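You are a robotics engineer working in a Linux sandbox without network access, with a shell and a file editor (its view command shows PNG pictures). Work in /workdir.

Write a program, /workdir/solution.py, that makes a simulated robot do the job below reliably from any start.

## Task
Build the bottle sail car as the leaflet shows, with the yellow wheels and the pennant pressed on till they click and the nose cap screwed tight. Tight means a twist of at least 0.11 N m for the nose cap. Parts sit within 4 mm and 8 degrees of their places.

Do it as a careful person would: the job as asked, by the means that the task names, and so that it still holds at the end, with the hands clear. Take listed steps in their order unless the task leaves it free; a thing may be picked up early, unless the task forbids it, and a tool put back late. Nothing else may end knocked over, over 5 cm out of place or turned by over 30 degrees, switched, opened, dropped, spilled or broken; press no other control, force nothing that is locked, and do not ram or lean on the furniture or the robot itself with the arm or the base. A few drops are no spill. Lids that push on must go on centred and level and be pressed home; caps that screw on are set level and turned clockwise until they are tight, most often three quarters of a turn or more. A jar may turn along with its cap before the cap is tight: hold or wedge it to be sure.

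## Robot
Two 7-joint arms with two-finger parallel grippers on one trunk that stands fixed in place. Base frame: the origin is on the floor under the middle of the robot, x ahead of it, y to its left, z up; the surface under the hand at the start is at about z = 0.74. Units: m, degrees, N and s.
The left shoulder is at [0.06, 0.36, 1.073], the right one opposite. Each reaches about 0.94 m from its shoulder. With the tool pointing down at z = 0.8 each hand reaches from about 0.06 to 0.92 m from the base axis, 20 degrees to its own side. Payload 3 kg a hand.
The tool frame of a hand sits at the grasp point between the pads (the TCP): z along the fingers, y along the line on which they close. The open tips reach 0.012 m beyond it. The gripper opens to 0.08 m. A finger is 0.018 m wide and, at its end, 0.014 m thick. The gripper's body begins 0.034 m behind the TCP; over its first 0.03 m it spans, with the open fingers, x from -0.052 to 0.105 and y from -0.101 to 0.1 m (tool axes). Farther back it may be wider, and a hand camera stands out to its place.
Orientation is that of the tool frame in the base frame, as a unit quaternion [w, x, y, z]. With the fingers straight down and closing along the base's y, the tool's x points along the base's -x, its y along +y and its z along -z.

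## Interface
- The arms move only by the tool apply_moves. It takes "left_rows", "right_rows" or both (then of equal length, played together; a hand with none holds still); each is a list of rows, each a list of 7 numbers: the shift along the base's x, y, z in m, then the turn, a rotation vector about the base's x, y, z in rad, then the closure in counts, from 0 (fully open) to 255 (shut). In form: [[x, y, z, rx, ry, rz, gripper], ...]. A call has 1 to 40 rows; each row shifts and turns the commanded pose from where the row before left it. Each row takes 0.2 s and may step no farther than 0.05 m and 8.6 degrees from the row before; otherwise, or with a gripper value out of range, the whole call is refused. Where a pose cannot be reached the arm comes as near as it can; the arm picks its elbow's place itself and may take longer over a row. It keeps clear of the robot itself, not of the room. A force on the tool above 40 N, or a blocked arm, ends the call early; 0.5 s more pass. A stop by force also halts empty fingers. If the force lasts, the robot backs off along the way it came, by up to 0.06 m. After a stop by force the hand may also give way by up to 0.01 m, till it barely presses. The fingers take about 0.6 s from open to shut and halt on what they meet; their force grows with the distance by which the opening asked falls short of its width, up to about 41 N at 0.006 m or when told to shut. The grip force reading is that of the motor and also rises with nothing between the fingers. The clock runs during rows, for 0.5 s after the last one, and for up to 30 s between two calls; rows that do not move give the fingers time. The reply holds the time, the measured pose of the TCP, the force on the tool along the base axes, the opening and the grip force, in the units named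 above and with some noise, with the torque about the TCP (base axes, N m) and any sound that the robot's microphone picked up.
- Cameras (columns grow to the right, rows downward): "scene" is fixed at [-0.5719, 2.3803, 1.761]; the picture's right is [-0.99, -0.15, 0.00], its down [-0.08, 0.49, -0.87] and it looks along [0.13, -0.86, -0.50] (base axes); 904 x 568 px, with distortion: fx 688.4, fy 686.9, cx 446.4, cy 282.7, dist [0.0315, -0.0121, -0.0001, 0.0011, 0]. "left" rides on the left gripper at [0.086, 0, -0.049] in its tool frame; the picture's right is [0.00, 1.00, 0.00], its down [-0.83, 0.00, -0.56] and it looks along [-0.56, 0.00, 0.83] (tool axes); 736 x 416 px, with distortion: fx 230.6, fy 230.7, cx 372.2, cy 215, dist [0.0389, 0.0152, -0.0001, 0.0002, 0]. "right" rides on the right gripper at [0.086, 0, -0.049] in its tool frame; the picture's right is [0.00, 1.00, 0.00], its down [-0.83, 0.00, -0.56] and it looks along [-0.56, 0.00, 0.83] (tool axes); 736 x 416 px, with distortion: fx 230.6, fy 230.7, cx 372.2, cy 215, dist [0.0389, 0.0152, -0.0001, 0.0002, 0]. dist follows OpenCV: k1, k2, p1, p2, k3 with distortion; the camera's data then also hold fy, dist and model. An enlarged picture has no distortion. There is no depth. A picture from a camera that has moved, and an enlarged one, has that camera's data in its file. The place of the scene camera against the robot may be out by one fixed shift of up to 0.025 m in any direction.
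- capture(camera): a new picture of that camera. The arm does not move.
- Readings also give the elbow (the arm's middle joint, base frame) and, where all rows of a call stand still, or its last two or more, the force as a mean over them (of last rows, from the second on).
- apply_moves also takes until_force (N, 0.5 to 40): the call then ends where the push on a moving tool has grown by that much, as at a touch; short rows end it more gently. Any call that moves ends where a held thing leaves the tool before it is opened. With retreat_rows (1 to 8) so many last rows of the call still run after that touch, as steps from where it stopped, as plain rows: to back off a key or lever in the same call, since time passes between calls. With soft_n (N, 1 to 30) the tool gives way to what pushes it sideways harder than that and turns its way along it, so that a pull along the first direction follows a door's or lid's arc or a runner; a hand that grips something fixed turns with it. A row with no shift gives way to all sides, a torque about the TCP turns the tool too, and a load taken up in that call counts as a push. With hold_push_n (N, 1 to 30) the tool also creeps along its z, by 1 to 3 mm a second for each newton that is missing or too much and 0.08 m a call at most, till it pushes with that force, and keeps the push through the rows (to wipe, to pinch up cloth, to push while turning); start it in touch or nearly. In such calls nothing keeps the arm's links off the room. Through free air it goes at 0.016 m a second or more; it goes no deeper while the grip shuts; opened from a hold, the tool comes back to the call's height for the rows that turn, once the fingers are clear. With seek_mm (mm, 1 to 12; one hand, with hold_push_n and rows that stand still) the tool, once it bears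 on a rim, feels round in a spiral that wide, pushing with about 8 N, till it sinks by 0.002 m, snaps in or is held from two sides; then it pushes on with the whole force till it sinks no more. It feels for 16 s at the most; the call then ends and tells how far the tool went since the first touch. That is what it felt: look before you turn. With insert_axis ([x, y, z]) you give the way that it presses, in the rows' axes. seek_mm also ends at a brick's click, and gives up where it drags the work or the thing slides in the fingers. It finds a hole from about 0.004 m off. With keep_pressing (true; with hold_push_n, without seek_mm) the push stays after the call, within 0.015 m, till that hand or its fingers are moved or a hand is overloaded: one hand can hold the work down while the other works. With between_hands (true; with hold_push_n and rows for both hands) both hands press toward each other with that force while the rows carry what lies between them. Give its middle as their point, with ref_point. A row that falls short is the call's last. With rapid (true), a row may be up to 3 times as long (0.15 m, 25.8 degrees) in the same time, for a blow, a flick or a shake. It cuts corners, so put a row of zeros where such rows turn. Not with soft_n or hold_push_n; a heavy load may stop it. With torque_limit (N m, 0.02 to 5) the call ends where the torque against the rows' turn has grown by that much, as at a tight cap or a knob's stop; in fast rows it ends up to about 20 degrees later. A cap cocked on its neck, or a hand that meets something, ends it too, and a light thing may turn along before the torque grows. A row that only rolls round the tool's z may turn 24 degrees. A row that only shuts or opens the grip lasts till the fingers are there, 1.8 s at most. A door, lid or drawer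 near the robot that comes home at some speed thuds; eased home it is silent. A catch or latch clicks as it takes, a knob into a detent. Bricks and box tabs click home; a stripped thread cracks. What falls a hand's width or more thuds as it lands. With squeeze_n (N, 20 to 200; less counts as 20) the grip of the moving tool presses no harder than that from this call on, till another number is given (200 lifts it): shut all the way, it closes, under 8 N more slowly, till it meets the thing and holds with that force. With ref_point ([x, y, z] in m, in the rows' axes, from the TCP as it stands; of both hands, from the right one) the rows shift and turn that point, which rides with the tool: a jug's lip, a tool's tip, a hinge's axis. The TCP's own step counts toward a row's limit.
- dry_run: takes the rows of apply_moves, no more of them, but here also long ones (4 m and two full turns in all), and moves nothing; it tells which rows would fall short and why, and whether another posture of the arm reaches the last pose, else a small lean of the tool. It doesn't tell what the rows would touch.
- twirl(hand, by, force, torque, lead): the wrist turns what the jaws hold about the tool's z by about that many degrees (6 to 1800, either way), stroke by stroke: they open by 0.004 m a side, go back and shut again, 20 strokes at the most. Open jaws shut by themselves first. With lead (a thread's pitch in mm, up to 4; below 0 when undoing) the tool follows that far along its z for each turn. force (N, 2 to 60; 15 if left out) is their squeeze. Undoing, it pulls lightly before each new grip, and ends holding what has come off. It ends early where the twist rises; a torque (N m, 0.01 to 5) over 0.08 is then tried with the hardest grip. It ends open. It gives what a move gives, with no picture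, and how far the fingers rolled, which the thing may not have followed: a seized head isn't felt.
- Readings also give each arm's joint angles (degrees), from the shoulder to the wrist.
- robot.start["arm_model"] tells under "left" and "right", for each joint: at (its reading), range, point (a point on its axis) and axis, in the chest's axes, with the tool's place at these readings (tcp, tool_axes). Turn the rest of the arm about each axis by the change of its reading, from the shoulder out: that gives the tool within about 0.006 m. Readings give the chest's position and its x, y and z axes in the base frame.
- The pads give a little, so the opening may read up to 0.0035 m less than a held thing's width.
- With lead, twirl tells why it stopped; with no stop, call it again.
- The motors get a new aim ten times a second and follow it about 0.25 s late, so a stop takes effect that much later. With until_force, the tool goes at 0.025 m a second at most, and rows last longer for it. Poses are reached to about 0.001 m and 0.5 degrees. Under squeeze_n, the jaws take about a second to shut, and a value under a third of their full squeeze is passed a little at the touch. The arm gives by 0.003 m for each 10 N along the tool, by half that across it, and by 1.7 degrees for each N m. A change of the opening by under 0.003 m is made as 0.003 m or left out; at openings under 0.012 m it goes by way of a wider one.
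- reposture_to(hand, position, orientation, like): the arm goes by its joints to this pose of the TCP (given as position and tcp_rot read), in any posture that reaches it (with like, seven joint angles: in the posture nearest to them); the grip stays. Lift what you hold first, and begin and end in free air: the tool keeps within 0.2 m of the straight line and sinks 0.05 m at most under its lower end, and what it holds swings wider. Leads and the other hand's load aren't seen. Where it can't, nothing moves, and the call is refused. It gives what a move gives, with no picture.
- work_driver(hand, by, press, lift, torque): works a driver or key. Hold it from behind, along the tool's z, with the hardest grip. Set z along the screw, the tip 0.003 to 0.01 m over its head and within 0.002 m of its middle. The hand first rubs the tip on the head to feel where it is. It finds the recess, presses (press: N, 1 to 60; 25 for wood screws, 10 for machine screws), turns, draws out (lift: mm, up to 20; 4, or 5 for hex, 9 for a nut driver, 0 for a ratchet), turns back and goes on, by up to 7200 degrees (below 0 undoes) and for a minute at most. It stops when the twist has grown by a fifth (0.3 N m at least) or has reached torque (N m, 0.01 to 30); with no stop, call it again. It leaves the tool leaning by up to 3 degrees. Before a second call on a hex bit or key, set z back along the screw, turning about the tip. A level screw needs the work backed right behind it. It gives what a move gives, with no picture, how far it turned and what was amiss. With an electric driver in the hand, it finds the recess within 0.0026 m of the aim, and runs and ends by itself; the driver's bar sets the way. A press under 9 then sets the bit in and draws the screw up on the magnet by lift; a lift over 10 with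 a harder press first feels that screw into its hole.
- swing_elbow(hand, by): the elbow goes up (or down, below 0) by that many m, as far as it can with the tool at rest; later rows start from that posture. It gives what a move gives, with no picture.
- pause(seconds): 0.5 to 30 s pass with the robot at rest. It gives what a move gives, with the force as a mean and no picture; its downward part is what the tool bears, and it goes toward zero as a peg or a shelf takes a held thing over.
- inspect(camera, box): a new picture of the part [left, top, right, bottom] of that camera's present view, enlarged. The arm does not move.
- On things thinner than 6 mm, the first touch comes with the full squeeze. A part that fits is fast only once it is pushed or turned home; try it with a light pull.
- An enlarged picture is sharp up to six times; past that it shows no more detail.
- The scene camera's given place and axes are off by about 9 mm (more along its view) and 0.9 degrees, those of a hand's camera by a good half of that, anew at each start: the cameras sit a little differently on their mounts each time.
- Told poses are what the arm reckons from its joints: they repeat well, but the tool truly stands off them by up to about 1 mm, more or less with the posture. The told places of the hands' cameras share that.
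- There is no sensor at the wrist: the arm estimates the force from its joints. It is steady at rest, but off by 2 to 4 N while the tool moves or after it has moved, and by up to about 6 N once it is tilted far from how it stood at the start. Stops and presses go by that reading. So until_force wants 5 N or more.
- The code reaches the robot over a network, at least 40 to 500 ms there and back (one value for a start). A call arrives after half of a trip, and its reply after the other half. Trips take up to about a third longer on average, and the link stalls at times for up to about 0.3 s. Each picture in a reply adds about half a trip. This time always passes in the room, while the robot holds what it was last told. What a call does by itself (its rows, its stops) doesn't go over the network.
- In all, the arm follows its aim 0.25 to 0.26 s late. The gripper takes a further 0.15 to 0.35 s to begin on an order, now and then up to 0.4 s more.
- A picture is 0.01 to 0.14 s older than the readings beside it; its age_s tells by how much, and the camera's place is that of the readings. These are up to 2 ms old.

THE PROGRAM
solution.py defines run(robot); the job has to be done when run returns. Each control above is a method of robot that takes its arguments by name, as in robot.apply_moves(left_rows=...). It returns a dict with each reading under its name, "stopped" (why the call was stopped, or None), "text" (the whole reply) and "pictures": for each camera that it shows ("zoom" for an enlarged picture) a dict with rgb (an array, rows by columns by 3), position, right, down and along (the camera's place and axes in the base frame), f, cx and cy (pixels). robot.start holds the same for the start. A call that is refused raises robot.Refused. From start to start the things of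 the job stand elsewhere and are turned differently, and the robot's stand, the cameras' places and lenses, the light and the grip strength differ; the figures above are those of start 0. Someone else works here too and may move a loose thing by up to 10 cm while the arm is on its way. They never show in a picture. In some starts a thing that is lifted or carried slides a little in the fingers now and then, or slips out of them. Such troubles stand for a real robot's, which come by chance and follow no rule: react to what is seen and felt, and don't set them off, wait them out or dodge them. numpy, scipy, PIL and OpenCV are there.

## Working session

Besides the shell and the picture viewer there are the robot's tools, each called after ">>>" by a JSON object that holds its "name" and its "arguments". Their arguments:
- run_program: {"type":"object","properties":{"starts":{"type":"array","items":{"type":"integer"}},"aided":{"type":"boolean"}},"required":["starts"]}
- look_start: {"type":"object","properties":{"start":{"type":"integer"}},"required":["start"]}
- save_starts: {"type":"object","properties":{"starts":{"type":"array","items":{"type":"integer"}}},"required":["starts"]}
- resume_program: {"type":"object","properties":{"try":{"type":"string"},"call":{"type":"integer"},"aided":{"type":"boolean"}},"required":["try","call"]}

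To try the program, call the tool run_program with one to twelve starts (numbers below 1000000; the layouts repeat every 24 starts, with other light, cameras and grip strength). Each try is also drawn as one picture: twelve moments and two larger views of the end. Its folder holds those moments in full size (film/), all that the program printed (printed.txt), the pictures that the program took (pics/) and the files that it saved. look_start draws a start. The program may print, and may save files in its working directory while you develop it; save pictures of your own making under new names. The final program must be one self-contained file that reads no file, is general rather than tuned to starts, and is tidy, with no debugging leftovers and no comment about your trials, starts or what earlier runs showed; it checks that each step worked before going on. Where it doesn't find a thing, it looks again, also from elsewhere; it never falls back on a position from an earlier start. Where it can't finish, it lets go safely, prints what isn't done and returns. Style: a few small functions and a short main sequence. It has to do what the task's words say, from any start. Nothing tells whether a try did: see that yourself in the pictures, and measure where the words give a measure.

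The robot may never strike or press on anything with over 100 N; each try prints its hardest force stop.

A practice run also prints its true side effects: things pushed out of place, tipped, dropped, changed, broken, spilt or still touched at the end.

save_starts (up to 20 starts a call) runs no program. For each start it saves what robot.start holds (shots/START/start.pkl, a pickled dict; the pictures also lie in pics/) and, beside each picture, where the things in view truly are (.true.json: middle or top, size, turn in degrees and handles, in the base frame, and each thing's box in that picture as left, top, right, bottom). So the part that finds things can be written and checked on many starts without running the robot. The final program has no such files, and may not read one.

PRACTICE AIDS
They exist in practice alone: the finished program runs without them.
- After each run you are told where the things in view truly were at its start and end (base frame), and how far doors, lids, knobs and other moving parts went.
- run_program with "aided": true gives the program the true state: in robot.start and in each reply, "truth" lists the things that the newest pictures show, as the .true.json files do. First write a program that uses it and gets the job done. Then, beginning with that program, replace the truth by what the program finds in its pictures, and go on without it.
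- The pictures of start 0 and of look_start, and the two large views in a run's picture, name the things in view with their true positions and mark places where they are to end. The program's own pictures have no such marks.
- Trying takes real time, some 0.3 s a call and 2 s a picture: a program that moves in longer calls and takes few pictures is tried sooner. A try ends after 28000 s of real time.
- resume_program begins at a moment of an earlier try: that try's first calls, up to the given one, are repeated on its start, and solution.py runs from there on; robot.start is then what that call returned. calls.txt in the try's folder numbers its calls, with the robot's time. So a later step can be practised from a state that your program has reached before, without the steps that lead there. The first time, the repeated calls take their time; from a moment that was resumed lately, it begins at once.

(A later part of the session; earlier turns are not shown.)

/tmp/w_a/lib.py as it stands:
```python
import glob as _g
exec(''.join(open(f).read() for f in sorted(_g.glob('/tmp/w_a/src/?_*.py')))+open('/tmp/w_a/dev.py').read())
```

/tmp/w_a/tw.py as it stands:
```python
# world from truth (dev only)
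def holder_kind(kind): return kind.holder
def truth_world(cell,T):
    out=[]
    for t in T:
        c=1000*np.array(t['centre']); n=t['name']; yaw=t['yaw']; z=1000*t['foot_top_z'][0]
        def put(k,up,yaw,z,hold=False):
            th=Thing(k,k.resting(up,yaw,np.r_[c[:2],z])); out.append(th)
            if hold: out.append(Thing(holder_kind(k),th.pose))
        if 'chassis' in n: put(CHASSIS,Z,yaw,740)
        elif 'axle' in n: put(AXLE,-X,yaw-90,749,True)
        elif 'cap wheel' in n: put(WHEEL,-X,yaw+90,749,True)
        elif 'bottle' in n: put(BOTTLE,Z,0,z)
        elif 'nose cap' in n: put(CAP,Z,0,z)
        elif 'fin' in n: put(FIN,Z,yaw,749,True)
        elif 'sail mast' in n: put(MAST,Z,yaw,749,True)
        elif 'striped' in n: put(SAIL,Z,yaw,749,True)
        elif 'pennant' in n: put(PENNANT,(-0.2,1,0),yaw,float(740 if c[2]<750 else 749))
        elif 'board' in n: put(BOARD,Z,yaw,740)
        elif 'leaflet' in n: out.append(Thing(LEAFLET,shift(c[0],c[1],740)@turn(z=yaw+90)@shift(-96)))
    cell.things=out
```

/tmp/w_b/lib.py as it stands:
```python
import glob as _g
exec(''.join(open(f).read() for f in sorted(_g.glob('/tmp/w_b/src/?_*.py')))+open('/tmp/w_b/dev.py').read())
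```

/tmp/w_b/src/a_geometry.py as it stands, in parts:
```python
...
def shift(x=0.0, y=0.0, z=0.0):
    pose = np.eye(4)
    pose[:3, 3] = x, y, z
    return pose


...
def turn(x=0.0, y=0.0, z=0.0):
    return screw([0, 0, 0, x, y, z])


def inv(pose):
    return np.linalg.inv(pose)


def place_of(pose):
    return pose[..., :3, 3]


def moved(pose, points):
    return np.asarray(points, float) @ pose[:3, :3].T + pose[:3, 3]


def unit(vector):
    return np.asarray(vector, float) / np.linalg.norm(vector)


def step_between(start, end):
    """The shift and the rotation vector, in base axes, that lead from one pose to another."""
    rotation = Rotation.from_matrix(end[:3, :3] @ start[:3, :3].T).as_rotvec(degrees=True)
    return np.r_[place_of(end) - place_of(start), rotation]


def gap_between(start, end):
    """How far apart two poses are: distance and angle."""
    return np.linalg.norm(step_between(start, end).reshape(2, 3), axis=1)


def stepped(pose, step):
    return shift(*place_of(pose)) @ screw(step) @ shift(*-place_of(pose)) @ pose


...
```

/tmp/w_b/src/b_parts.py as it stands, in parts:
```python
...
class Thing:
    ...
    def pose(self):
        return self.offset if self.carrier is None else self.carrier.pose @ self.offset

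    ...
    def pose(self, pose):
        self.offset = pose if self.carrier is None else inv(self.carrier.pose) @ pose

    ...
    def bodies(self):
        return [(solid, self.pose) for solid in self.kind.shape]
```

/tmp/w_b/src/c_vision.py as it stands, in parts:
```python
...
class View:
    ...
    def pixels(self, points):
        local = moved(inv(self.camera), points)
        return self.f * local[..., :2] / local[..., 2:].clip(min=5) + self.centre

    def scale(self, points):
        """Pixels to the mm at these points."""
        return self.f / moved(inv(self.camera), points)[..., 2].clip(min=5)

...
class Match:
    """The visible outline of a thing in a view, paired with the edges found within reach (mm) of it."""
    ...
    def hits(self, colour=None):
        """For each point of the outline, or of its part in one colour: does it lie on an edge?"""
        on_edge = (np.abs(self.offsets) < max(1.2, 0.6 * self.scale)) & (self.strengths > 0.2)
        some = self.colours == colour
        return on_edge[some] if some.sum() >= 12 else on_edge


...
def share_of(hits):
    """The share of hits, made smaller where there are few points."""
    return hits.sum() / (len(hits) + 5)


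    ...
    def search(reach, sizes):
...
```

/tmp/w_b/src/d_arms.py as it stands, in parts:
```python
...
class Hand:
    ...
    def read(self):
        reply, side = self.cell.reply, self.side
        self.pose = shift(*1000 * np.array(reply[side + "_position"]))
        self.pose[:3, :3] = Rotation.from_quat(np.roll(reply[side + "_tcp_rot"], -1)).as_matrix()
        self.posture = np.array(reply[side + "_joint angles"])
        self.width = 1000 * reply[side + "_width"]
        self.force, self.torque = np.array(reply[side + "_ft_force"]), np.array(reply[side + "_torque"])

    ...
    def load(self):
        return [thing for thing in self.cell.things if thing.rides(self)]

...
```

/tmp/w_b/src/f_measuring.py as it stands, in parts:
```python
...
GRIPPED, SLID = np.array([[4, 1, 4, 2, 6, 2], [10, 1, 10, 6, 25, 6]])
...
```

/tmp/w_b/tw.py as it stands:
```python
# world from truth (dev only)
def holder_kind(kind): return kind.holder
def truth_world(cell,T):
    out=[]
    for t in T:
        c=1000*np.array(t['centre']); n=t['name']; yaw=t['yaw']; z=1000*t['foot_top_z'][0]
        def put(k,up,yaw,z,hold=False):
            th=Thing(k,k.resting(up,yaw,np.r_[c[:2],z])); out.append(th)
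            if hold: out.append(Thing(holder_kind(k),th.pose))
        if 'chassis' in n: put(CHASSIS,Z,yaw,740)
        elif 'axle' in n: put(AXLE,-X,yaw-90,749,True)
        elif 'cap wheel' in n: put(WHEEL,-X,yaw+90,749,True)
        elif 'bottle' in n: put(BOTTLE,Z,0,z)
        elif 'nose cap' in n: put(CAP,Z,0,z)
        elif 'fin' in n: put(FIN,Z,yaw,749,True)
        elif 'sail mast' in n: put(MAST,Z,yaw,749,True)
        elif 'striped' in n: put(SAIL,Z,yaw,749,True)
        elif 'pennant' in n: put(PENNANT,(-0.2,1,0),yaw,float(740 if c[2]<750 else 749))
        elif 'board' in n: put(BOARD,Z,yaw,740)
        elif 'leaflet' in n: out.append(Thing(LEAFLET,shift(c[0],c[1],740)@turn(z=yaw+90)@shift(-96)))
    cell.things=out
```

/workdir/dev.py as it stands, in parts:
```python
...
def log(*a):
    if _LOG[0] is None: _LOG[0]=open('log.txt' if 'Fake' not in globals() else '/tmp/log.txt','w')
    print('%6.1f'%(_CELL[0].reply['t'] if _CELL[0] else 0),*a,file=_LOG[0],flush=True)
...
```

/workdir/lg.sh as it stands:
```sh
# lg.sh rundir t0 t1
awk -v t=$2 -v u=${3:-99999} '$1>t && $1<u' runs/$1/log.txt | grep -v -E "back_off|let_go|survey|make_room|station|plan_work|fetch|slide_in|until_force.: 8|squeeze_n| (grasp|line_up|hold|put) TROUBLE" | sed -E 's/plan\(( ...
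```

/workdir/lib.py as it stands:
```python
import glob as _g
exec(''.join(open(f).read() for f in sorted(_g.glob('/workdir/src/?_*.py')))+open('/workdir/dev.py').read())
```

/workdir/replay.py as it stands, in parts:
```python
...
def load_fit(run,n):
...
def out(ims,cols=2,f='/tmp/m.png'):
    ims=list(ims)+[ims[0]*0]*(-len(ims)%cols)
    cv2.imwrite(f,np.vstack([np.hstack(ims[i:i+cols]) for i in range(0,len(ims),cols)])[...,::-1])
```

View /tmp/m.png

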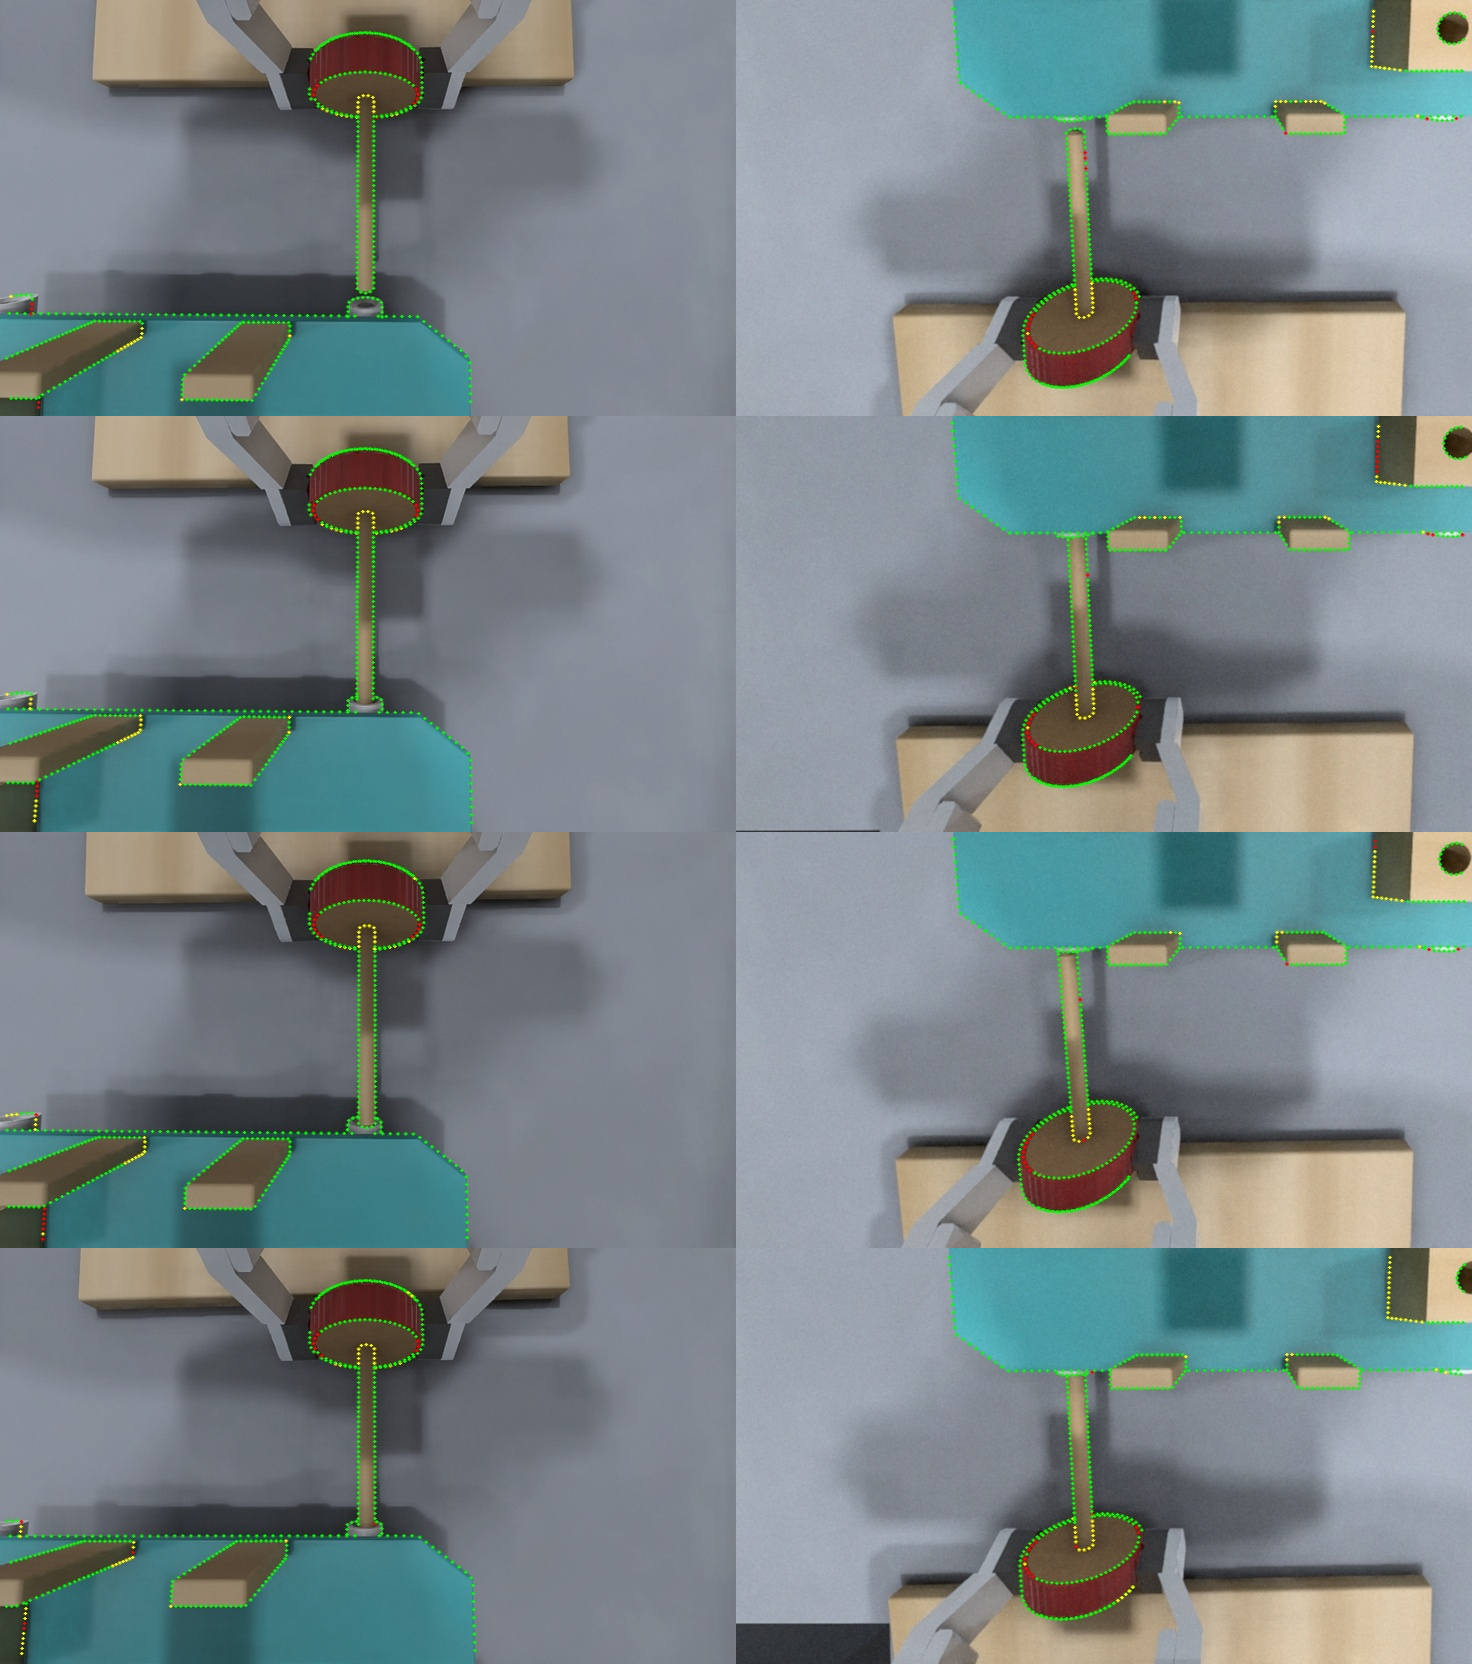

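```bash
cd /workdir && cat > /tmp/offs.py <<'E'
exec(open('/workdir/replay.py').read())
import re,sys
for run in sorted(os.listdir('runs')):
    f=f'runs/{run}/log.txt'
    if not os.path.exists(f) or run<'024': continue
    L=open(f).read().split('\n'); prev=None
    for i,l in enumerate(L):
        if ' stands ' in l and 'cap' not in l and 'fit#' in L[i-1]:
            m=re.search(r'fit#(\d+) \S+ (\w+)',L[i-1]); n=int(m[1]); out,off=map(float,l.split()[2:4])
            if m[2]!='axle' or out<55 or not os.path.exists(f'runs/{run}/fit{n:03d}.pkl'): continue
            d=pickle.load(open(f'runs/{run}/fit{n:03d}.pkl','rb'))
            A,C=[d['things'][i][1] for i,_ in d['doubts'][:2]]
            tip=moved(inv(C)@A,(0,0,-72)); ax=(inv(C)@A)[:3,2]
            print(run,n,'front' if tip[0]<0 else 'rear ','out %.1f off %.1f'%(out,off),'pre-fit dx %.2f dz %.2f'%(tip[0]-66*np.sign(tip[0]),tip[2]),'tilt',np.degrees(ax[[0,2]]).round(1),re.search(r'F \[[^]]*\]',L[i-2])[0] if 'F [' in L[i-2] else '','MISS' if out>67 else '')
E
OMP_NUM_THREADS=1 python /tmp/offs.py
```

```text
Traceback (most recent call last):
  File "/tmp/offs.py", line 9, in <module>
    m=re.search(r'fit#(\d+) \S+ (\w+)',L[i-1]); n=int(m[1]); out,off=map(float,l.split()[2:4])
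                                                             ^^^^^^^
ValueError: could not convert string to float: '(np.float64(1.8762195434426303),'
```

```bash
cd /workdir && sed -i "s/and 'cap' not in l/and 'float' not in l/" /tmp/offs.py && OMP_NUM_THREADS=1 python /tmp/offs.py
```

```text
030_start154 47 front out 64.9 off 0.8 pre-fit dx -0.43 dz -1.02 tilt [0.2 0.6] F [-0.6  0.  -0.5] 
030_start155 88 front out 68.7 off 1.1 pre-fit dx 0.31 dz -1.09 tilt [0.4 0.5] F [ 2.7  6.1 -0.8] MISS
030_start155 90 front out 68.7 off 0.8 pre-fit dx -0.32 dz -0.79 tilt [ 0.3 -0. ] F [ 1.5  4.3 -0.7] MISS
030_start155 92 front out 64.4 off 1.4 pre-fit dx -0.62 dz -1.75 tilt [-0.1  0.3] F [ 0.8  2.3 -0.5] 
030_start155 98 rear  out 63.4 off 1.0 pre-fit dx 0.67 dz -1.11 tilt [0.  0.1] F [ 1.3  1.  -1. ] 
030_start156 61 front out 68.9 off 1.1 pre-fit dx -0.39 dz -0.51 tilt [0.3 0.3] F [1.2 5.1 0.3] MISS
030_start156 63 front out 68.9 off 1.0 pre-fit dx -0.02 dz -0.77 tilt [0.1 0.2] F [0.9 2.6 1.6] MISS
030_start156 65 front out 71.4 off 4.2 pre-fit dx -0.67 dz 0.33 tilt [ 0.3 -0.3] F [0.2 1.  0.4] MISS
030_start156 67 front out 69.3 off 0.9 pre-fit dx -0.12 dz -0.80 tilt [0.1 0.4] F [0.  3.2 0.5] MISS
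030_start156 69 front out 64.9 off 1.6 pre-fit dx -0.63 dz -1.37 tilt [ 0.1 -0.3] F [-0.1  4.8  1. ] 
```

```bash
cd /workdir && cat > /tmp/offs.py <<'E'
exec(open('/workdir/replay.py').read())
import re,sys
for run in sorted(os.listdir('runs')):
    f=f'runs/{run}/log.txt'
    if not os.path.exists(f) or run<'020': continue
    for l in open(f):
        m=re.search(r'fit#(\d+) \S+ axle (\S+) d=\[([^]]*)\] chassis (\S+) d=\[([^]]*)\]',l)
        if not m: continue
        n=int(m[1])
        if not os.path.exists(f'runs/{run}/fit{n:03d}.pkl'): continue
        d=pickle.load(open(f'runs/{run}/fit{n:03d}.pkl','rb'))
        A,C=[stepped(d['things'][i][1],np.array(x.split(),float)) for (i,_),x in zip(d['doubts'][:2],(m[3],m[5]))]
        R=inv(C)@A; tip=moved(R,(0,0,-72)); ax=R[:3,2]; out=41.5-tip[1]
        if len(d['views'])<2 or out>74: continue
        mouth=tip+ax*max(0,(tip[1]+30))
        print(run,n,'front' if tip[0]<0 else 'rear ','out %5.1f'%out,'tip dx %5.2f dz %5.2f'%(abs(tip[0])-66,tip[2]),'mouth dx %5.2f dz %5.2f'%(abs(mouth[0])-66,mouth[2]),'MISS' if out>67 else '')
E
OMP_NUM_THREADS=1 python /tmp/offs.py
```

```text
021_start49 59 front out  67.7 tip dx  0.20 dz -0.90 mouth dx  0.20 dz -0.90 MISS
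021_start49 60 front out  -0.8 tip dx -0.01 dz -1.07 mouth dx -0.18 dz  0.29 
021_start49 70 rear  out  69.0 tip dx  0.09 dz -0.92 mouth dx  0.07 dz -0.91 MISS
021_start49 71 rear  out  73.9 tip dx  0.16 dz  1.12 mouth dx  0.16 dz  1.12 MISS
021_start49 72 rear  out  69.5 tip dx -0.42 dz -0.77 mouth dx -0.42 dz -0.76 MISS
021_start49 73 rear  out  73.9 tip dx -0.53 dz  0.53 mouth dx -0.53 dz  0.53 MISS
021_start49 74 rear  out  69.7 tip dx -0.65 dz -0.66 mouth dx -0.65 dz -0.65 MISS
021_start49 75 rear  out  73.2 tip dx -0.18 dz  0.56 mouth dx -0.18 dz  0.56 MISS
021_start49 76 rear  out  69.2 tip dx  0.51 dz -0.95 mouth dx  0.50 dz -0.94 MISS
021_start49 78 rear  out  69.0 tip dx -0.02 dz -1.21 mouth dx -0.03 dz -1.20 MISS
021_start49 79 rear  out  -0.6 tip dx -0.39 dz -0.69 mouth dx -0.33 dz -0.31 
021_start53 59 front out  69.0 tip dx  0.17 dz -1.37 mouth dx  0.16 dz -1.35 MISS
021_start53 61 front out  69.2 tip dx  0.19 dz -1.18 mouth dx  0.17 dz -1.17 MISS
021_start53 62 front out  73.6 tip dx  0.14 dz  0.01 mouth dx  0.14 dz  0.01 MISS
021_start53 63 front out  66.0 tip dx  0.67 dz -1.42 mouth dx  0.68 dz -1.42 
021_start53 64 front out   0.7 tip dx  0.13 dz -0.06 mouth dx  0.36 dz -0.15 
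021_start53 73 rear  out  68.7 tip dx  0.10 dz -1.16 mouth dx  0.09 dz -1.14 MISS
021_start53 74 rear  out  -0.5 tip dx -0.41 dz -0.77 mouth dx -0.20 dz -0.79 
021_start56 50 front out  69.1 tip dx  0.12 dz -1.07 mouth dx  0.09 dz -1.05 MISS
021_start56 52 front out  69.6 tip dx -0.43 dz -0.86 mouth dx -0.43 dz -0.84 MISS
021_start56 53 front out  73.9 tip dx  0.61 dz  0.54 mouth dx  0.61 dz  0.54 MISS
021_start56 54 front out  69.4 tip dx  0.44 dz -0.56 mouth dx  0.42 dz -0.56 MISS
021_start56 56 front out  70.6 tip dx -1.03 dz  0.02 mouth dx -1.03 dz  0.02 MISS
021_start56 58 front out  66.8 tip dx  0.10 dz -1.44 mouth dx  0.10 dz -1.43 
021_start56 59 front out  -0.7 tip dx  0.08 dz -0.41 mouth dx  0.26 dz  0.16 
021_start56 72 rear  out  69.0 tip dx -0.45 dz -0.72 mouth dx -0.45 dz -0.72 MISS
021_start56 73 rear  out  -0.6 tip dx -0.41 dz -1.18 mouth dx -0.38 dz -0.62 
022_start52 51 front out  66.1 tip dx -0.01 dz -1.20 mouth dx -0.00 dz -1.16 
022_start52 52 front out   0.6 tip dx  0.03 dz -1.00 mouth dx  0.61 dz -0.49 
022_start52 57 rear  out  67.3 tip dx -0.12 dz -0.98 mouth dx -0.11 dz -0.95 MISS
022_start52 58 rear  out  -0.4 tip dx  0.30 dz -0.69 mouth dx  0.17 dz -0.30 
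025_start101 55 front out  66.8 tip dx -0.47 dz  0.24 mouth dx -0.45 dz  0.17 
025_start101 56 front out  -0.6 tip dx -0.05 dz -1.63 mouth dx -0.12 dz -0.21 
025_start101 61 rear  out  66.2 tip dx -0.01 dz -0.83 mouth dx -0.03 dz -0.81 
025_start101 62 rear  out   0.8 tip dx  0.06 dz -0.62 mouth dx  0.11 dz -0.28 
025_start102 50 front out  68.7 tip dx  0.01 dz -1.09 mouth dx -0.00 dz -1.08 MISS
025_start102 51 front out  -0.5 tip dx -0.43 dz -1.04 mouth dx  0.23 dz -0.59 
025_start102 56 rear  out  66.4 tip dx -0.11 dz -0.47 mouth dx -0.10 dz -0.51 
025_start102 57 rear  out   0.3 tip dx -0.45 dz -1.24 mouth dx -0.27 dz -0.47 
025_start104 50 front out  68.9 tip dx -0.25 dz -0.16 mouth dx -0.27 dz -0.16 MISS
025_start104 51 front out  -0.5 tip dx -0.25 dz -1.34 mouth dx -0.21 dz -0.45 
025_start104 72 rear  out  69.2 tip dx -0.38 dz -0.69 mouth dx -0.39 dz -0.68 MISS
025_start104 73 rear  out  73.3 tip dx  0.19 dz  0.98 mouth dx  0.19 dz  0.98 MISS
025_start104 74 rear  out  67.8 tip dx  0.15 dz -0.89 mouth dx  0.13 dz -0.90 MISS
025_start104 75 rear  out  -0.4 tip dx -0.17 dz -0.53 mouth dx  0.19 dz -0.31 
026_start125 66 front out  68.8 tip dx  0.21 dz -0.64 mouth dx  0.21 dz -0.62 MISS
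026_start125 67 front out  -0.7 tip dx -0.04 dz -0.97 mouth dx  0.23 dz -0.10 
026_start125 72 rear  out  69.0 tip dx -0.03 dz -0.81 mouth dx -0.04 dz -0.80 MISS
026_start125 73 rear  out  -0.5 tip dx -0.16 dz -1.20 mouth dx -0.15 dz -0.79 
026_start126 47 front out  66.3 tip dx -0.18 dz -0.74 mouth dx -0.18 dz -0.73 
026_start126 48 front out   1.0 tip dx -0.28 dz -0.91 mouth dx  0.04 dz -0.98 
026_start126 53 rear  out  66.4 tip dx -0.18 dz -1.28 mouth dx -0.18 dz -1.25 
026_start126 54 rear  out   1.6 tip dx -0.05 dz -0.93 mouth dx -0.22 dz -0.24 
026_start128 50 front out  68.8 tip dx  0.37 dz -0.80 mouth dx  0.35 dz -0.78 MISS
026_start128 51 front out  -0.6 tip dx -0.14 dz -0.98 mouth dx  0.23 dz  0.01 
026_start128 56 rear  out  67.2 tip dx -0.23 dz -1.11 mouth dx -0.23 dz -1.09 MISS
026_start128 57 rear  out  -0.5 tip dx -0.43 dz -0.91 mouth dx  0.09 dz -0.88 
030_start154 47 front out  64.8 tip dx  0.40 dz -0.80 mouth dx  0.38 dz -0.80 
030_start154 71 front out  73.7 tip dx  0.35 dz 11.45 mouth dx  0.35 dz 11.45 MISS
030_start154 72 front out  73.4 tip dx  0.35 dz -2.40 mouth dx  0.35 dz -2.40 MISS
030_start155 88 front out  68.7 tip dx -0.03 dz -1.17 mouth dx -0.05 dz -1.12 MISS
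030_start155 89 front out  71.4 tip dx -0.69 dz -0.26 mouth dx -0.69 dz -0.26 MISS
030_start155 90 front out  68.7 tip dx  0.20 dz -0.82 mouth dx  0.18 dz -0.82 MISS
030_start155 91 front out  72.8 tip dx -0.48 dz  1.18 mouth dx -0.48 dz  1.18 MISS
030_start155 92 front out  64.5 tip dx  0.81 dz -1.28 mouth dx  0.79 dz -1.26 
030_start155 93 front out   0.9 tip dx -0.21 dz -0.76 mouth dx -0.16 dz -0.30 
030_start155 98 rear  out  63.4 tip dx  0.23 dz -0.95 mouth dx  0.23 dz -0.91 
030_start155 99 rear  out   1.4 tip dx  0.20 dz -0.81 mouth dx  0.13 dz -0.49 
030_start156 61 front out  68.8 tip dx -0.01 dz -1.11 mouth dx -0.02 dz -1.09 MISS
030_start156 62 front out  72.0 tip dx  0.82 dz  0.55 mouth dx  0.82 dz  0.55 MISS
030_start156 63 front out  68.8 tip dx -0.10 dz -1.04 mouth dx -0.10 dz -1.03 MISS
030_start156 65 front out  71.5 tip dx  0.99 dz  4.00 mouth dx  0.99 dz  4.00 MISS
030_start156 67 front out  69.4 tip dx -0.35 dz -0.81 mouth dx -0.35 dz -0.80 MISS
030_start156 69 front out  65.0 tip dx  0.80 dz -1.40 mouth dx  0.77 dz -1.41 
030_start156 70 front out   1.0 tip dx -0.15 dz -0.78 mouth dx  0.12 dz  0.22 
```

```bash
cd /workdir && ls runs/026_start125 | grep -v -E "^(fit|rec)" ; ls old | head; for r in runs/02[5-8]*; do grep -h -A1 -B0 " stands " $r/log.txt 2>/dev/null | grep stands | grep -v cap | sed -E 's/np.float64//g; s/([0-9]\.[0-9])[0-9]+/\1/g; s/ +/ /g' | awk '{printf "%s %s| ", $3,$4}'; echo; done
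```

```text
calls.txt
film
film.png
log.txt
pics
postures.txt
printed.txt
solution.py
state_bottle.pkl
state_fin.pkl
state_front_axle.pkl
state_front_wheel.pkl
state_mast.pkl
state_pennant.pkl
state_rear_wheel.pkl
state_sail.pkl
calib.py
calib2.py
devlib.py
dims1.py
e1.py
e2.py
e3.py



((-0.0), (0.8))| ((-0.1), (0.1))| ((0.3), (0.3))| ((3.0), (1.2))| 
((0.8), (0.4))| ((-0.1), (0.8))| ((0.7), (1.1))| ((0.3), (0.6))| ((2.2), (1.5))| 
((-0.1), (0.6))| ((-0.0), (0.1))| ((-0.0), (0.3))| ((0.3), (0.5))| 
4.3 0.2| 0.5 0.4| 19.2 0.1| 0.3 0.1| 5.7 0.4| 3.8 0.2| 5.6 0.2| 2.5 0.2| 
18.8 0.5| -0.3 0.8| 

18.3 0.4| 0.6 0.6| 19.6 0.8| 0.5 0.3| 108.2 1.7| 109.0 0.4| 106.7 0.3| 101.1 0.4| 0.2 0.5| 
19.0 0.8| 0.0 0.8| 
18.0 1.2| -0.3 2.2| 18.7 0.2| 1.0 0.2| 
```

```bash
cd /workdir && grep -h -B3 SLIP runs/*/log.txt | grep -v -E "fit#|TEXT" | cut -c1-60 | head -40; grep -l "left the tool" runs/*/printed.txt runs/*/log.txt 2>/dev/null; cat runs/030_start154/calls.txt | awk '$2>368 && $2<380' | cut -c1-250 | head; head -3 runs/030_start154/calls.txt | cut -c1-200
```

```text
 467.4      r 1 {'squeeze_n': 200} [ 754.7 -372.5  908.7] w7
 469.2 line_up plan(right c=0.00 w=7.6 at [ 755. -371.  909.
 473.9 SLIP/REFUSED hest axes: [[1.0, 0.0001, -0.0001], [-0.
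--
 293.1      l 1 {'squeeze_n': 20} [612.1 206.4 863.7] w25.2 
 294.8 put plan(left c=0.16 w=26 at [613. 208. 863.] z[ 0.  
 298.9 SLIP/REFUSED 01, 0.0003, 1.073] | chest axes: [[1.0, 
--
 518.3      r 1 {'squeeze_n': 200} [ 707.1 -116.9  828.2] w1
 520.0 line_up plan(right c=0.12 w=13 at [ 705. -118.  830.]
 522.9 SLIP/REFUSED ion: [0.0, 0.0001, 1.073] | chest axes: 
--
 370.8      l 9 {'until_force': 6} [705.7 143.5 781.1] w41.0
 370.8 stands 64.87613164848504 0.7965367457551428
 374.5 SLIP/REFUSED st position: [0.0, -0.0, 1.0732] | chest
--
 456.3      l 1 {'squeeze_n': 200} [617.  409.2 770.3] w41.0
 457.9 line_up plan(left c=1.43 w=42 at [616. 407. 770.] z[ 
 464.9 SLIP/REFUSED 0001, 1.0728] | chest axes: [[1.0, 0.0, 
runs/016_start1/printed.txt
runs/021_start53/printed.txt
runs/030_start155/printed.txt
runs/016_start1/log.txt
runs/021_start53/log.txt
runs/022_start54/log.txt
runs/024_start73/log.txt
runs/024_start80/log.txt
runs/030_start154/log.txt
runs/030_start155/log.txt
runs/030_start156/log.txt
193 370.8 s apply_moves
194 370.9 s inspect
195 371.0 s inspect
196 374.5 s apply_moves
197 375.9 s apply_moves
198 377.5 s apply_moves
199 378.7 s apply_moves
1 0.3 s dry_run
2 3.9 s apply_moves
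3 3.9 s inspect
```

```bash
cd /workdir && ./lg.sh 030_start155 1320 1560 | grep -E "fit#|recog" | cut -c1-110; cat > /tmp/capv.py <<'E'
exec(open('/workdir/replay.py').read())
import re,sys
ims=[]
for run in ['030_start155','026_start126','026_start128','028_start125','028_start126']:
    for l in open(f'runs/{run}/log.txt'):
        m=re.search(r'fit#(\d+) \S+ cap (\S+) d=\[([^]]*)\]$',l.strip())
        if not m: continue
        n=int(m[1]); T,D,V,a=load_fit(run,n); t=list(D)[0]; v=V[0]
        p=v.pixels(t.middle); r=int(26*v.scale(t.middle))
        M=np.array([[100/r,0,100-p[0]*100/r],[0,100/r,100-p[1]*100/r]])
        im=(cv2.warpAffine(v.rgb,M,(200,200)).clip(0,1)[::-1,::-1]**.8*255).astype(np.uint8).copy()
        cv2.putText(im,f'{run[-3:]}#{n} {m[2]} z{t.pose[2,2]:.1f}',(2,12),0,.42,(255,255,0)); ims.append(im)
out(ims[:35],7)
E
OMP_NUM_THREADS=1 python /tmp/capv.py
```

```text
1322.3 fit#145 cap 0.82/151 d=[ 1.8 -0.5 0.7 -1.7 2.4 -0. ]
1338.1 fit#146 cap 0.86/160 d=[-0.8 -2. 0.3 -0.4 0.3 0. ]
1344.2 fit#147 cap 0.35/137 d=[-10.2 4.2 -0.4 -0.4 -0.6 -3.4]
1390.7 fit#148 cap 0.75/174 d=[ -6.2 5. -2.1 -15.3 -24. 0.4]
1423.7 fit#149 cap 0.74/148 d=[-2.2 1.1 -4.6 -4.3 0.3 -0.3]
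1449.0 fit#150 cap 0.73/147 d=[-1.5 1.2 -3.8 6.4 2.1 0.3]
1499.8 fit#151 chassis 0.91/100 d=[ 1. 2.7 -1.6 0.1 0.6 0.1]
1506.3 fit#152 chassis 0.99/88 d=[ 0.4 0.5 -0.7 -0. 0.1 0. ]
1509.9 fit#153 chassis 0.99/89 d=[ 0.3 -0.2 0.1 -0.1 -0.1 0.1]
1516.3 fit#154 chassis 0.93/99 d=[-0.2 -1. -0.8 -0.3 0.6 -0.2]
1527.6 recognise#155 blue [783. -40. 742.] -> ('cap', [782.0, -35.0, 746.0], [-0.0, 0.0, 1.0], 2, '') 2.7s
1545.2 fit#156 cap 1.00/160 d=[-1.2 -0.3 0.6 0.2 -0.2 0.7]
1552.1 fit#157 cap 0.97/138 d=[ 0.2 -1.4 -0.5 -0.4 -0. -0.3]
```

View /tmp/m.png

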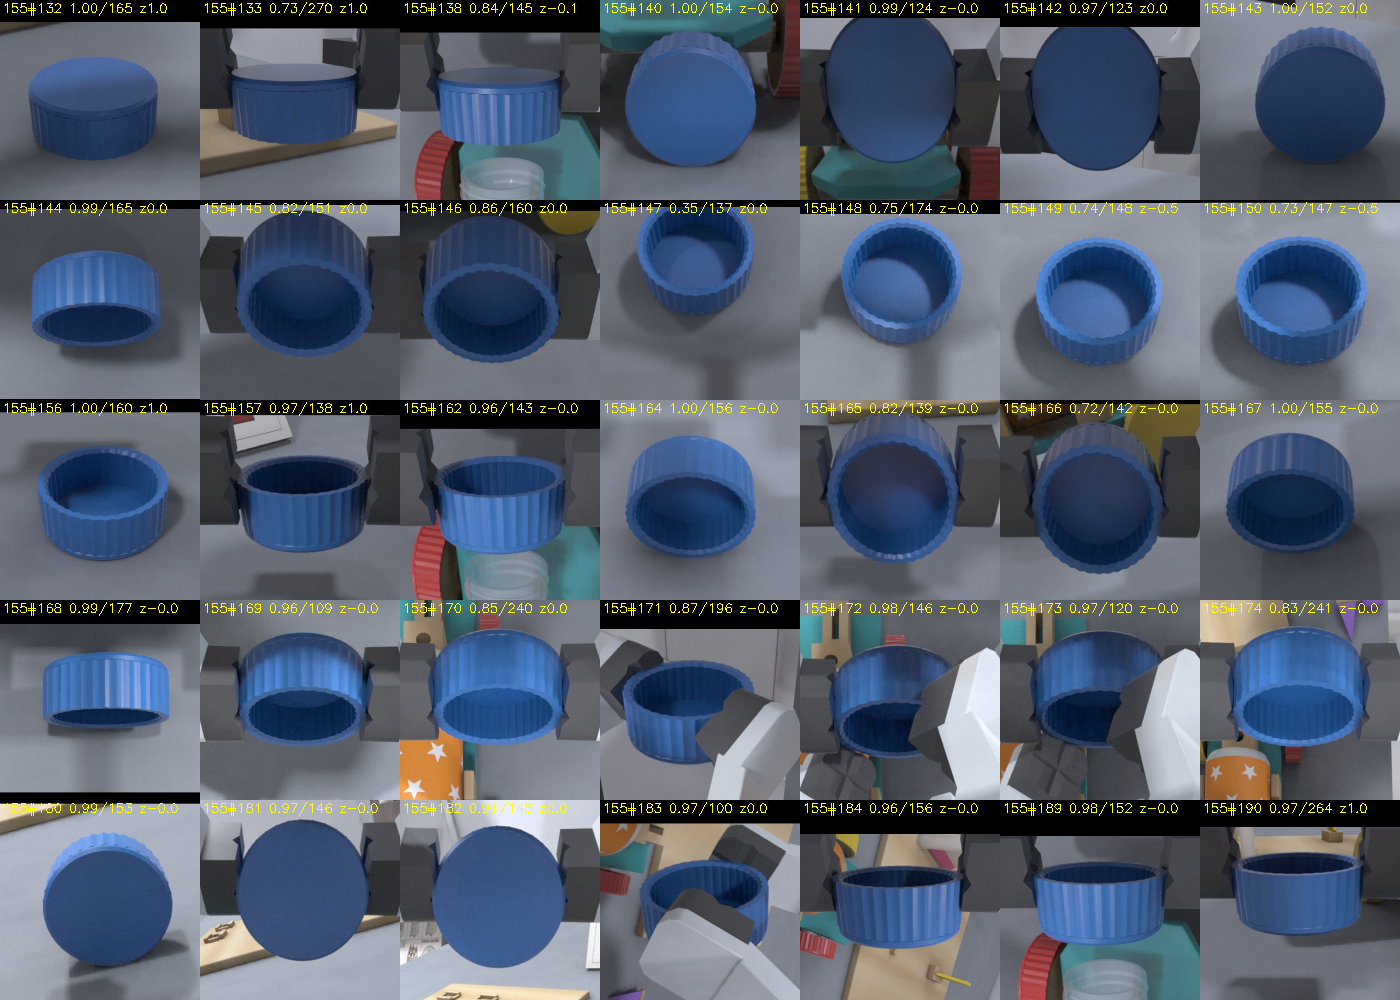

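```bash
cd /workdir && cat > /tmp/capv.py <<'E'
exec(open('/workdir/replay.py').read())
import re,sys
fit=_fit
for run in ['030_start155','026_start126','026_start128','028_start125','028_start126']:
    for l in open(f'runs/{run}/log.txt'):
        m=re.search(r'fit#(\d+) \S+ cap (\S+) d=\[([^]]*)\]( bottle)?',l.strip())
        if not m: continue
        n=int(m[1])
        if not m[4]:
            T,D,V,a=load_fit(run,n); t=list(D)[0]; v=V[0]; t.pose=stepped(t.pose,np.array(m[3].split(),float))
            look=unit(t.middle-place_of(v.camera))@t.pose[:3,2]
            if look<0: t.pose=t.pose@shift(z=13)@turn(x=180)
            M=Match(v,t,1,[b for x in T for b in x.bodies()]); s=M.colours=='dark'
            print(run[-3:],n,'believed','open  ' if look>0 else 'closed','cos %.2f'%abs(look),'ring %.2f/%d'%(M.hits()[s].mean(),s.sum()),'str %.2f'%np.median(M.strengths[s]))
        else:
            r=[]
            for k in (2,1):
                T,D,V,a=load_fit(run,n); c,b=list(D)[:2]; p=c.pose
                s,h=fit(D,V[:k],T,a[0],a[1][:k-1],a[2],SLID)
                R=inv(b.pose)@c.pose; r.append(f'{k}v share {share_of(h[0]):.2f} xy {np.hypot(*R[:2,3]):.1f} out {R[2,3]-115.3:.1f} dz {step_between(p,c.pose)[2]:.1f} {(c.pose[2,3]-(b.pose@shift(z=120))[2,3]):.1f} rot {gap_between(p,c.pose)[1]:.1f}')
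            print('   ',run[-3:],n,' | '.join(r))
E
OMP_NUM_THREADS=1 python /tmp/capv.py
```

```text
155 132 believed closed cos 0.47 ring 0.00/106 str 0.04
155 133 believed closed cos 0.19 ring 0.35/103 str 0.05
    155 135 2v share 0.36 xy 2.1 out 22.7 dz 3.0 1.9 rot 6.0 | 1v share 0.76 xy 1.3 out 24.9 dz 1.4 -1.0 rot 0.8
    155 136 2v share 0.44 xy 0.8 out 15.0 dz 0.7 0.6 rot 0.3 | 1v share 0.86 xy 2.0 out 16.9 dz -0.7 -1.8 rot 5.5
    155 137 2v share 0.44 xy 1.3 out 9.0 dz 0.5 1.2 rot 1.2 | 1v share 0.86 xy 2.4 out 11.1 dz -2.1 -2.1 rot 4.8
155 138 believed closed cos 0.18 ring 0.57/100 str 0.38
155 140 believed closed cos 0.90 ring 0.00/118 str 0.04
155 141 believed closed cos 1.00 ring 0.00/152 str 0.05
155 142 believed closed cos 0.99 ring 0.00/156 str 0.05
155 143 believed closed cos 0.89 ring 0.00/115 str 0.05
155 144 believed open   cos 0.39 ring 0.87/101 str 0.52
155 145 believed open   cos 0.73 ring 0.64/118 str 0.53
155 146 believed open   cos 0.73 ring 0.73/120 str 0.56
155 147 believed open   cos 0.52 ring 0.12/103 str 0.06
155 148 believed open   cos 0.80 ring 0.21/125 str 0.11
155 149 believed open   cos 0.88 ring 0.40/111 str 0.19
155 150 believed open   cos 0.90 ring 0.29/112 str 0.15
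155 156 believed closed cos 0.58 ring 0.21/107 str 0.15
155 157 believed closed cos 0.32 ring 0.55/100 str 0.42
    155 159 2v share 0.94 xy 0.4 out 23.4 dz 1.6 -0.4 rot 0.9 | 1v share 0.95 xy 0.3 out 24.0 dz 1.6 0.3 rot 0.8
    155 160 2v share 0.92 xy 0.3 out 15.1 dz 0.1 -0.3 rot 0.2 | 1v share 0.92 xy 0.3 out 15.4 dz 0.1 0.2 rot 0.2
    155 161 2v share 0.91 xy 0.5 out 9.7 dz 0.2 -0.2 rot 0.4 | 1v share 0.91 xy 0.9 out 10.3 dz 0.2 0.8 rot 0.4
155 162 believed closed cos 0.32 ring 0.11/101 str 0.10
155 164 believed closed cos 0.68 ring 0.26/107 str 0.09
155 165 believed closed cos 0.88 ring 0.45/126 str 0.51
155 166 believed closed cos 0.88 ring 0.55/126 str 0.44
155 167 believed closed cos 0.67 ring 0.28/106 str 0.12
155 168 believed closed cos 0.21 ring 0.21/104 str 0.56
155 169 believed closed cos 0.48 ring 0.26/95 str 0.17
155 170 believed closed cos 0.48 ring 0.22/95 str 0.51
155 171 believed closed cos 0.48 ring 0.13/86 str 0.27
155 172 believed closed cos 0.49 ring 0.24/63 str 0.24
155 173 believed closed cos 0.48 ring 0.34/58 str 0.35
155 174 believed closed cos 0.51 ring 0.16/98 str 0.18
155 180 believed open   cos 0.93 ring 0.00/118 str 0.07
155 181 believed open   cos 0.99 ring 0.00/122 str 0.06
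155 182 believed open   cos 0.99 ring 0.00/121 str 0.06
155 183 believed closed cos 0.45 ring 0.23/74 str 0.42
155 184 believed closed cos 0.21 ring 0.84/104 str 0.60
    155 186 2v share 0.95 xy 1.1 out 24.5 dz 1.6 -1.2 rot 0.3 | 1v share 0.95 xy 0.7 out 24.9 dz 1.6 -0.7 rot 0.3
    155 187 2v share 0.93 xy 0.1 out 14.3 dz -0.3 -0.1 rot 0.2 | 1v share 0.93 xy 0.5 out 14.5 dz -0.3 0.3 rot 0.2
    155 188 2v share 0.93 xy 1.1 out 10.1 dz 0.3 1.0 rot 0.3 | 1v share 0.93 xy 1.4 out 10.3 dz 0.3 1.2 rot 0.3
155 189 believed closed cos 0.21 ring 0.76/104 str 0.53
155 190 believed closed cos 0.21 ring 0.88/103 str 0.76
126 88 believed closed cos 0.51 ring 0.00/106 str 0.05
126 89 believed closed cos 0.25 ring 0.02/103 str 0.09
    126 91 2v share 0.82 xy 1.2 out 23.6 dz 2.0 -0.4 rot 0.7 | 1v share 0.82 xy 0.8 out 24.2 dz 2.0 0.7 rot 0.7
    126 92 2v share 0.80 xy 0.6 out 14.5 dz 1.0 0.6 rot 0.3 | 1v share 0.80 xy 1.2 out 15.0 dz 1.0 1.2 rot 0.3
    126 93 2v share 0.89 xy 0.2 out 4.7 dz -0.2 -0.2 rot 0.6 | 1v share 0.89 xy 0.2 out 4.7 dz -0.2 -0.2 rot 0.6
128 100 believed closed cos 0.49 ring 0.00/104 str 0.04
128 101 believed closed cos 0.23 ring 0.33/101 str 0.11
    128 103 2v share 0.82 xy 4.2 out 22.3 dz -0.8 -4.0 rot 0.3 | 1v share 0.82 xy 2.6 out 23.5 dz -0.8 -2.3 rot 0.3
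    128 104 2v share 0.90 xy 0.5 out 14.1 dz 0.2 0.3 rot 0.3 | 1v share 0.90 xy 0.8 out 14.2 dz 0.2 0.5 rot 0.3
    128 105 2v share 0.87 xy 1.2 out 3.8 dz -0.3 -1.1 rot 0.9 | 1v share 0.87 xy 0.2 out 4.3 dz -0.3 -0.2 rot 0.9
125 12 believed closed cos 0.50 ring 0.00/103 str 0.04
125 13 believed closed cos 0.22 ring 0.11/102 str 0.08
    125 14 2v share 0.62 xy 2.0 out 25.2 dz 1.4 -2.0 rot 0.3 | 1v share 0.62 xy 1.0 out 25.8 dz 1.4 -1.0 rot 0.3
    125 15 2v share 0.80 xy 0.6 out 13.3 dz 0.0 0.3 rot 0.2 | 1v share 0.80 xy 1.5 out 13.9 dz 0.0 1.1 rot 0.2
    125 16 2v share 0.83 xy 0.3 out 4.6 dz 0.1 -0.3 rot 1.0 | 1v share 0.83 xy 0.8 out 5.0 dz 0.1 0.6 rot 1.0
    125 21 2v share 0.93 xy 0.2 out 0.0 dz 0.9 0.2 rot 1.3 | 1v share 0.93 xy 0.2 out 0.0 dz 0.9 0.2 rot 1.3
126 8 believed closed cos 0.51 ring 0.00/106 str 0.05
126 9 believed closed cos 0.26 ring 0.06/103 str 0.09
    126 10 2v share 0.88 xy 0.9 out 25.1 dz 1.7 0.2 rot 0.8 | 1v share 0.88 xy 1.0 out 25.3 dz 1.7 0.5 rot 0.8
    126 11 2v share 0.89 xy 1.6 out 13.7 dz 0.0 -1.6 rot 0.3 | 1v share 0.89 xy 0.9 out 14.2 dz 0.0 -1.0 rot 0.3
    126 12 2v share 0.90 xy 0.3 out 4.9 dz 0.2 0.2 rot 0.8 | 1v share 0.90 xy 0.2 out 4.9 dz 0.2 0.1 rot 0.8
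    126 14 2v share 0.97 xy 0.2 out 3.3 dz -0.0 -0.0 rot 0.3 | 1v share 0.97 xy 0.2 out 3.3 dz -0.0 -0.0 rot 0.3
```

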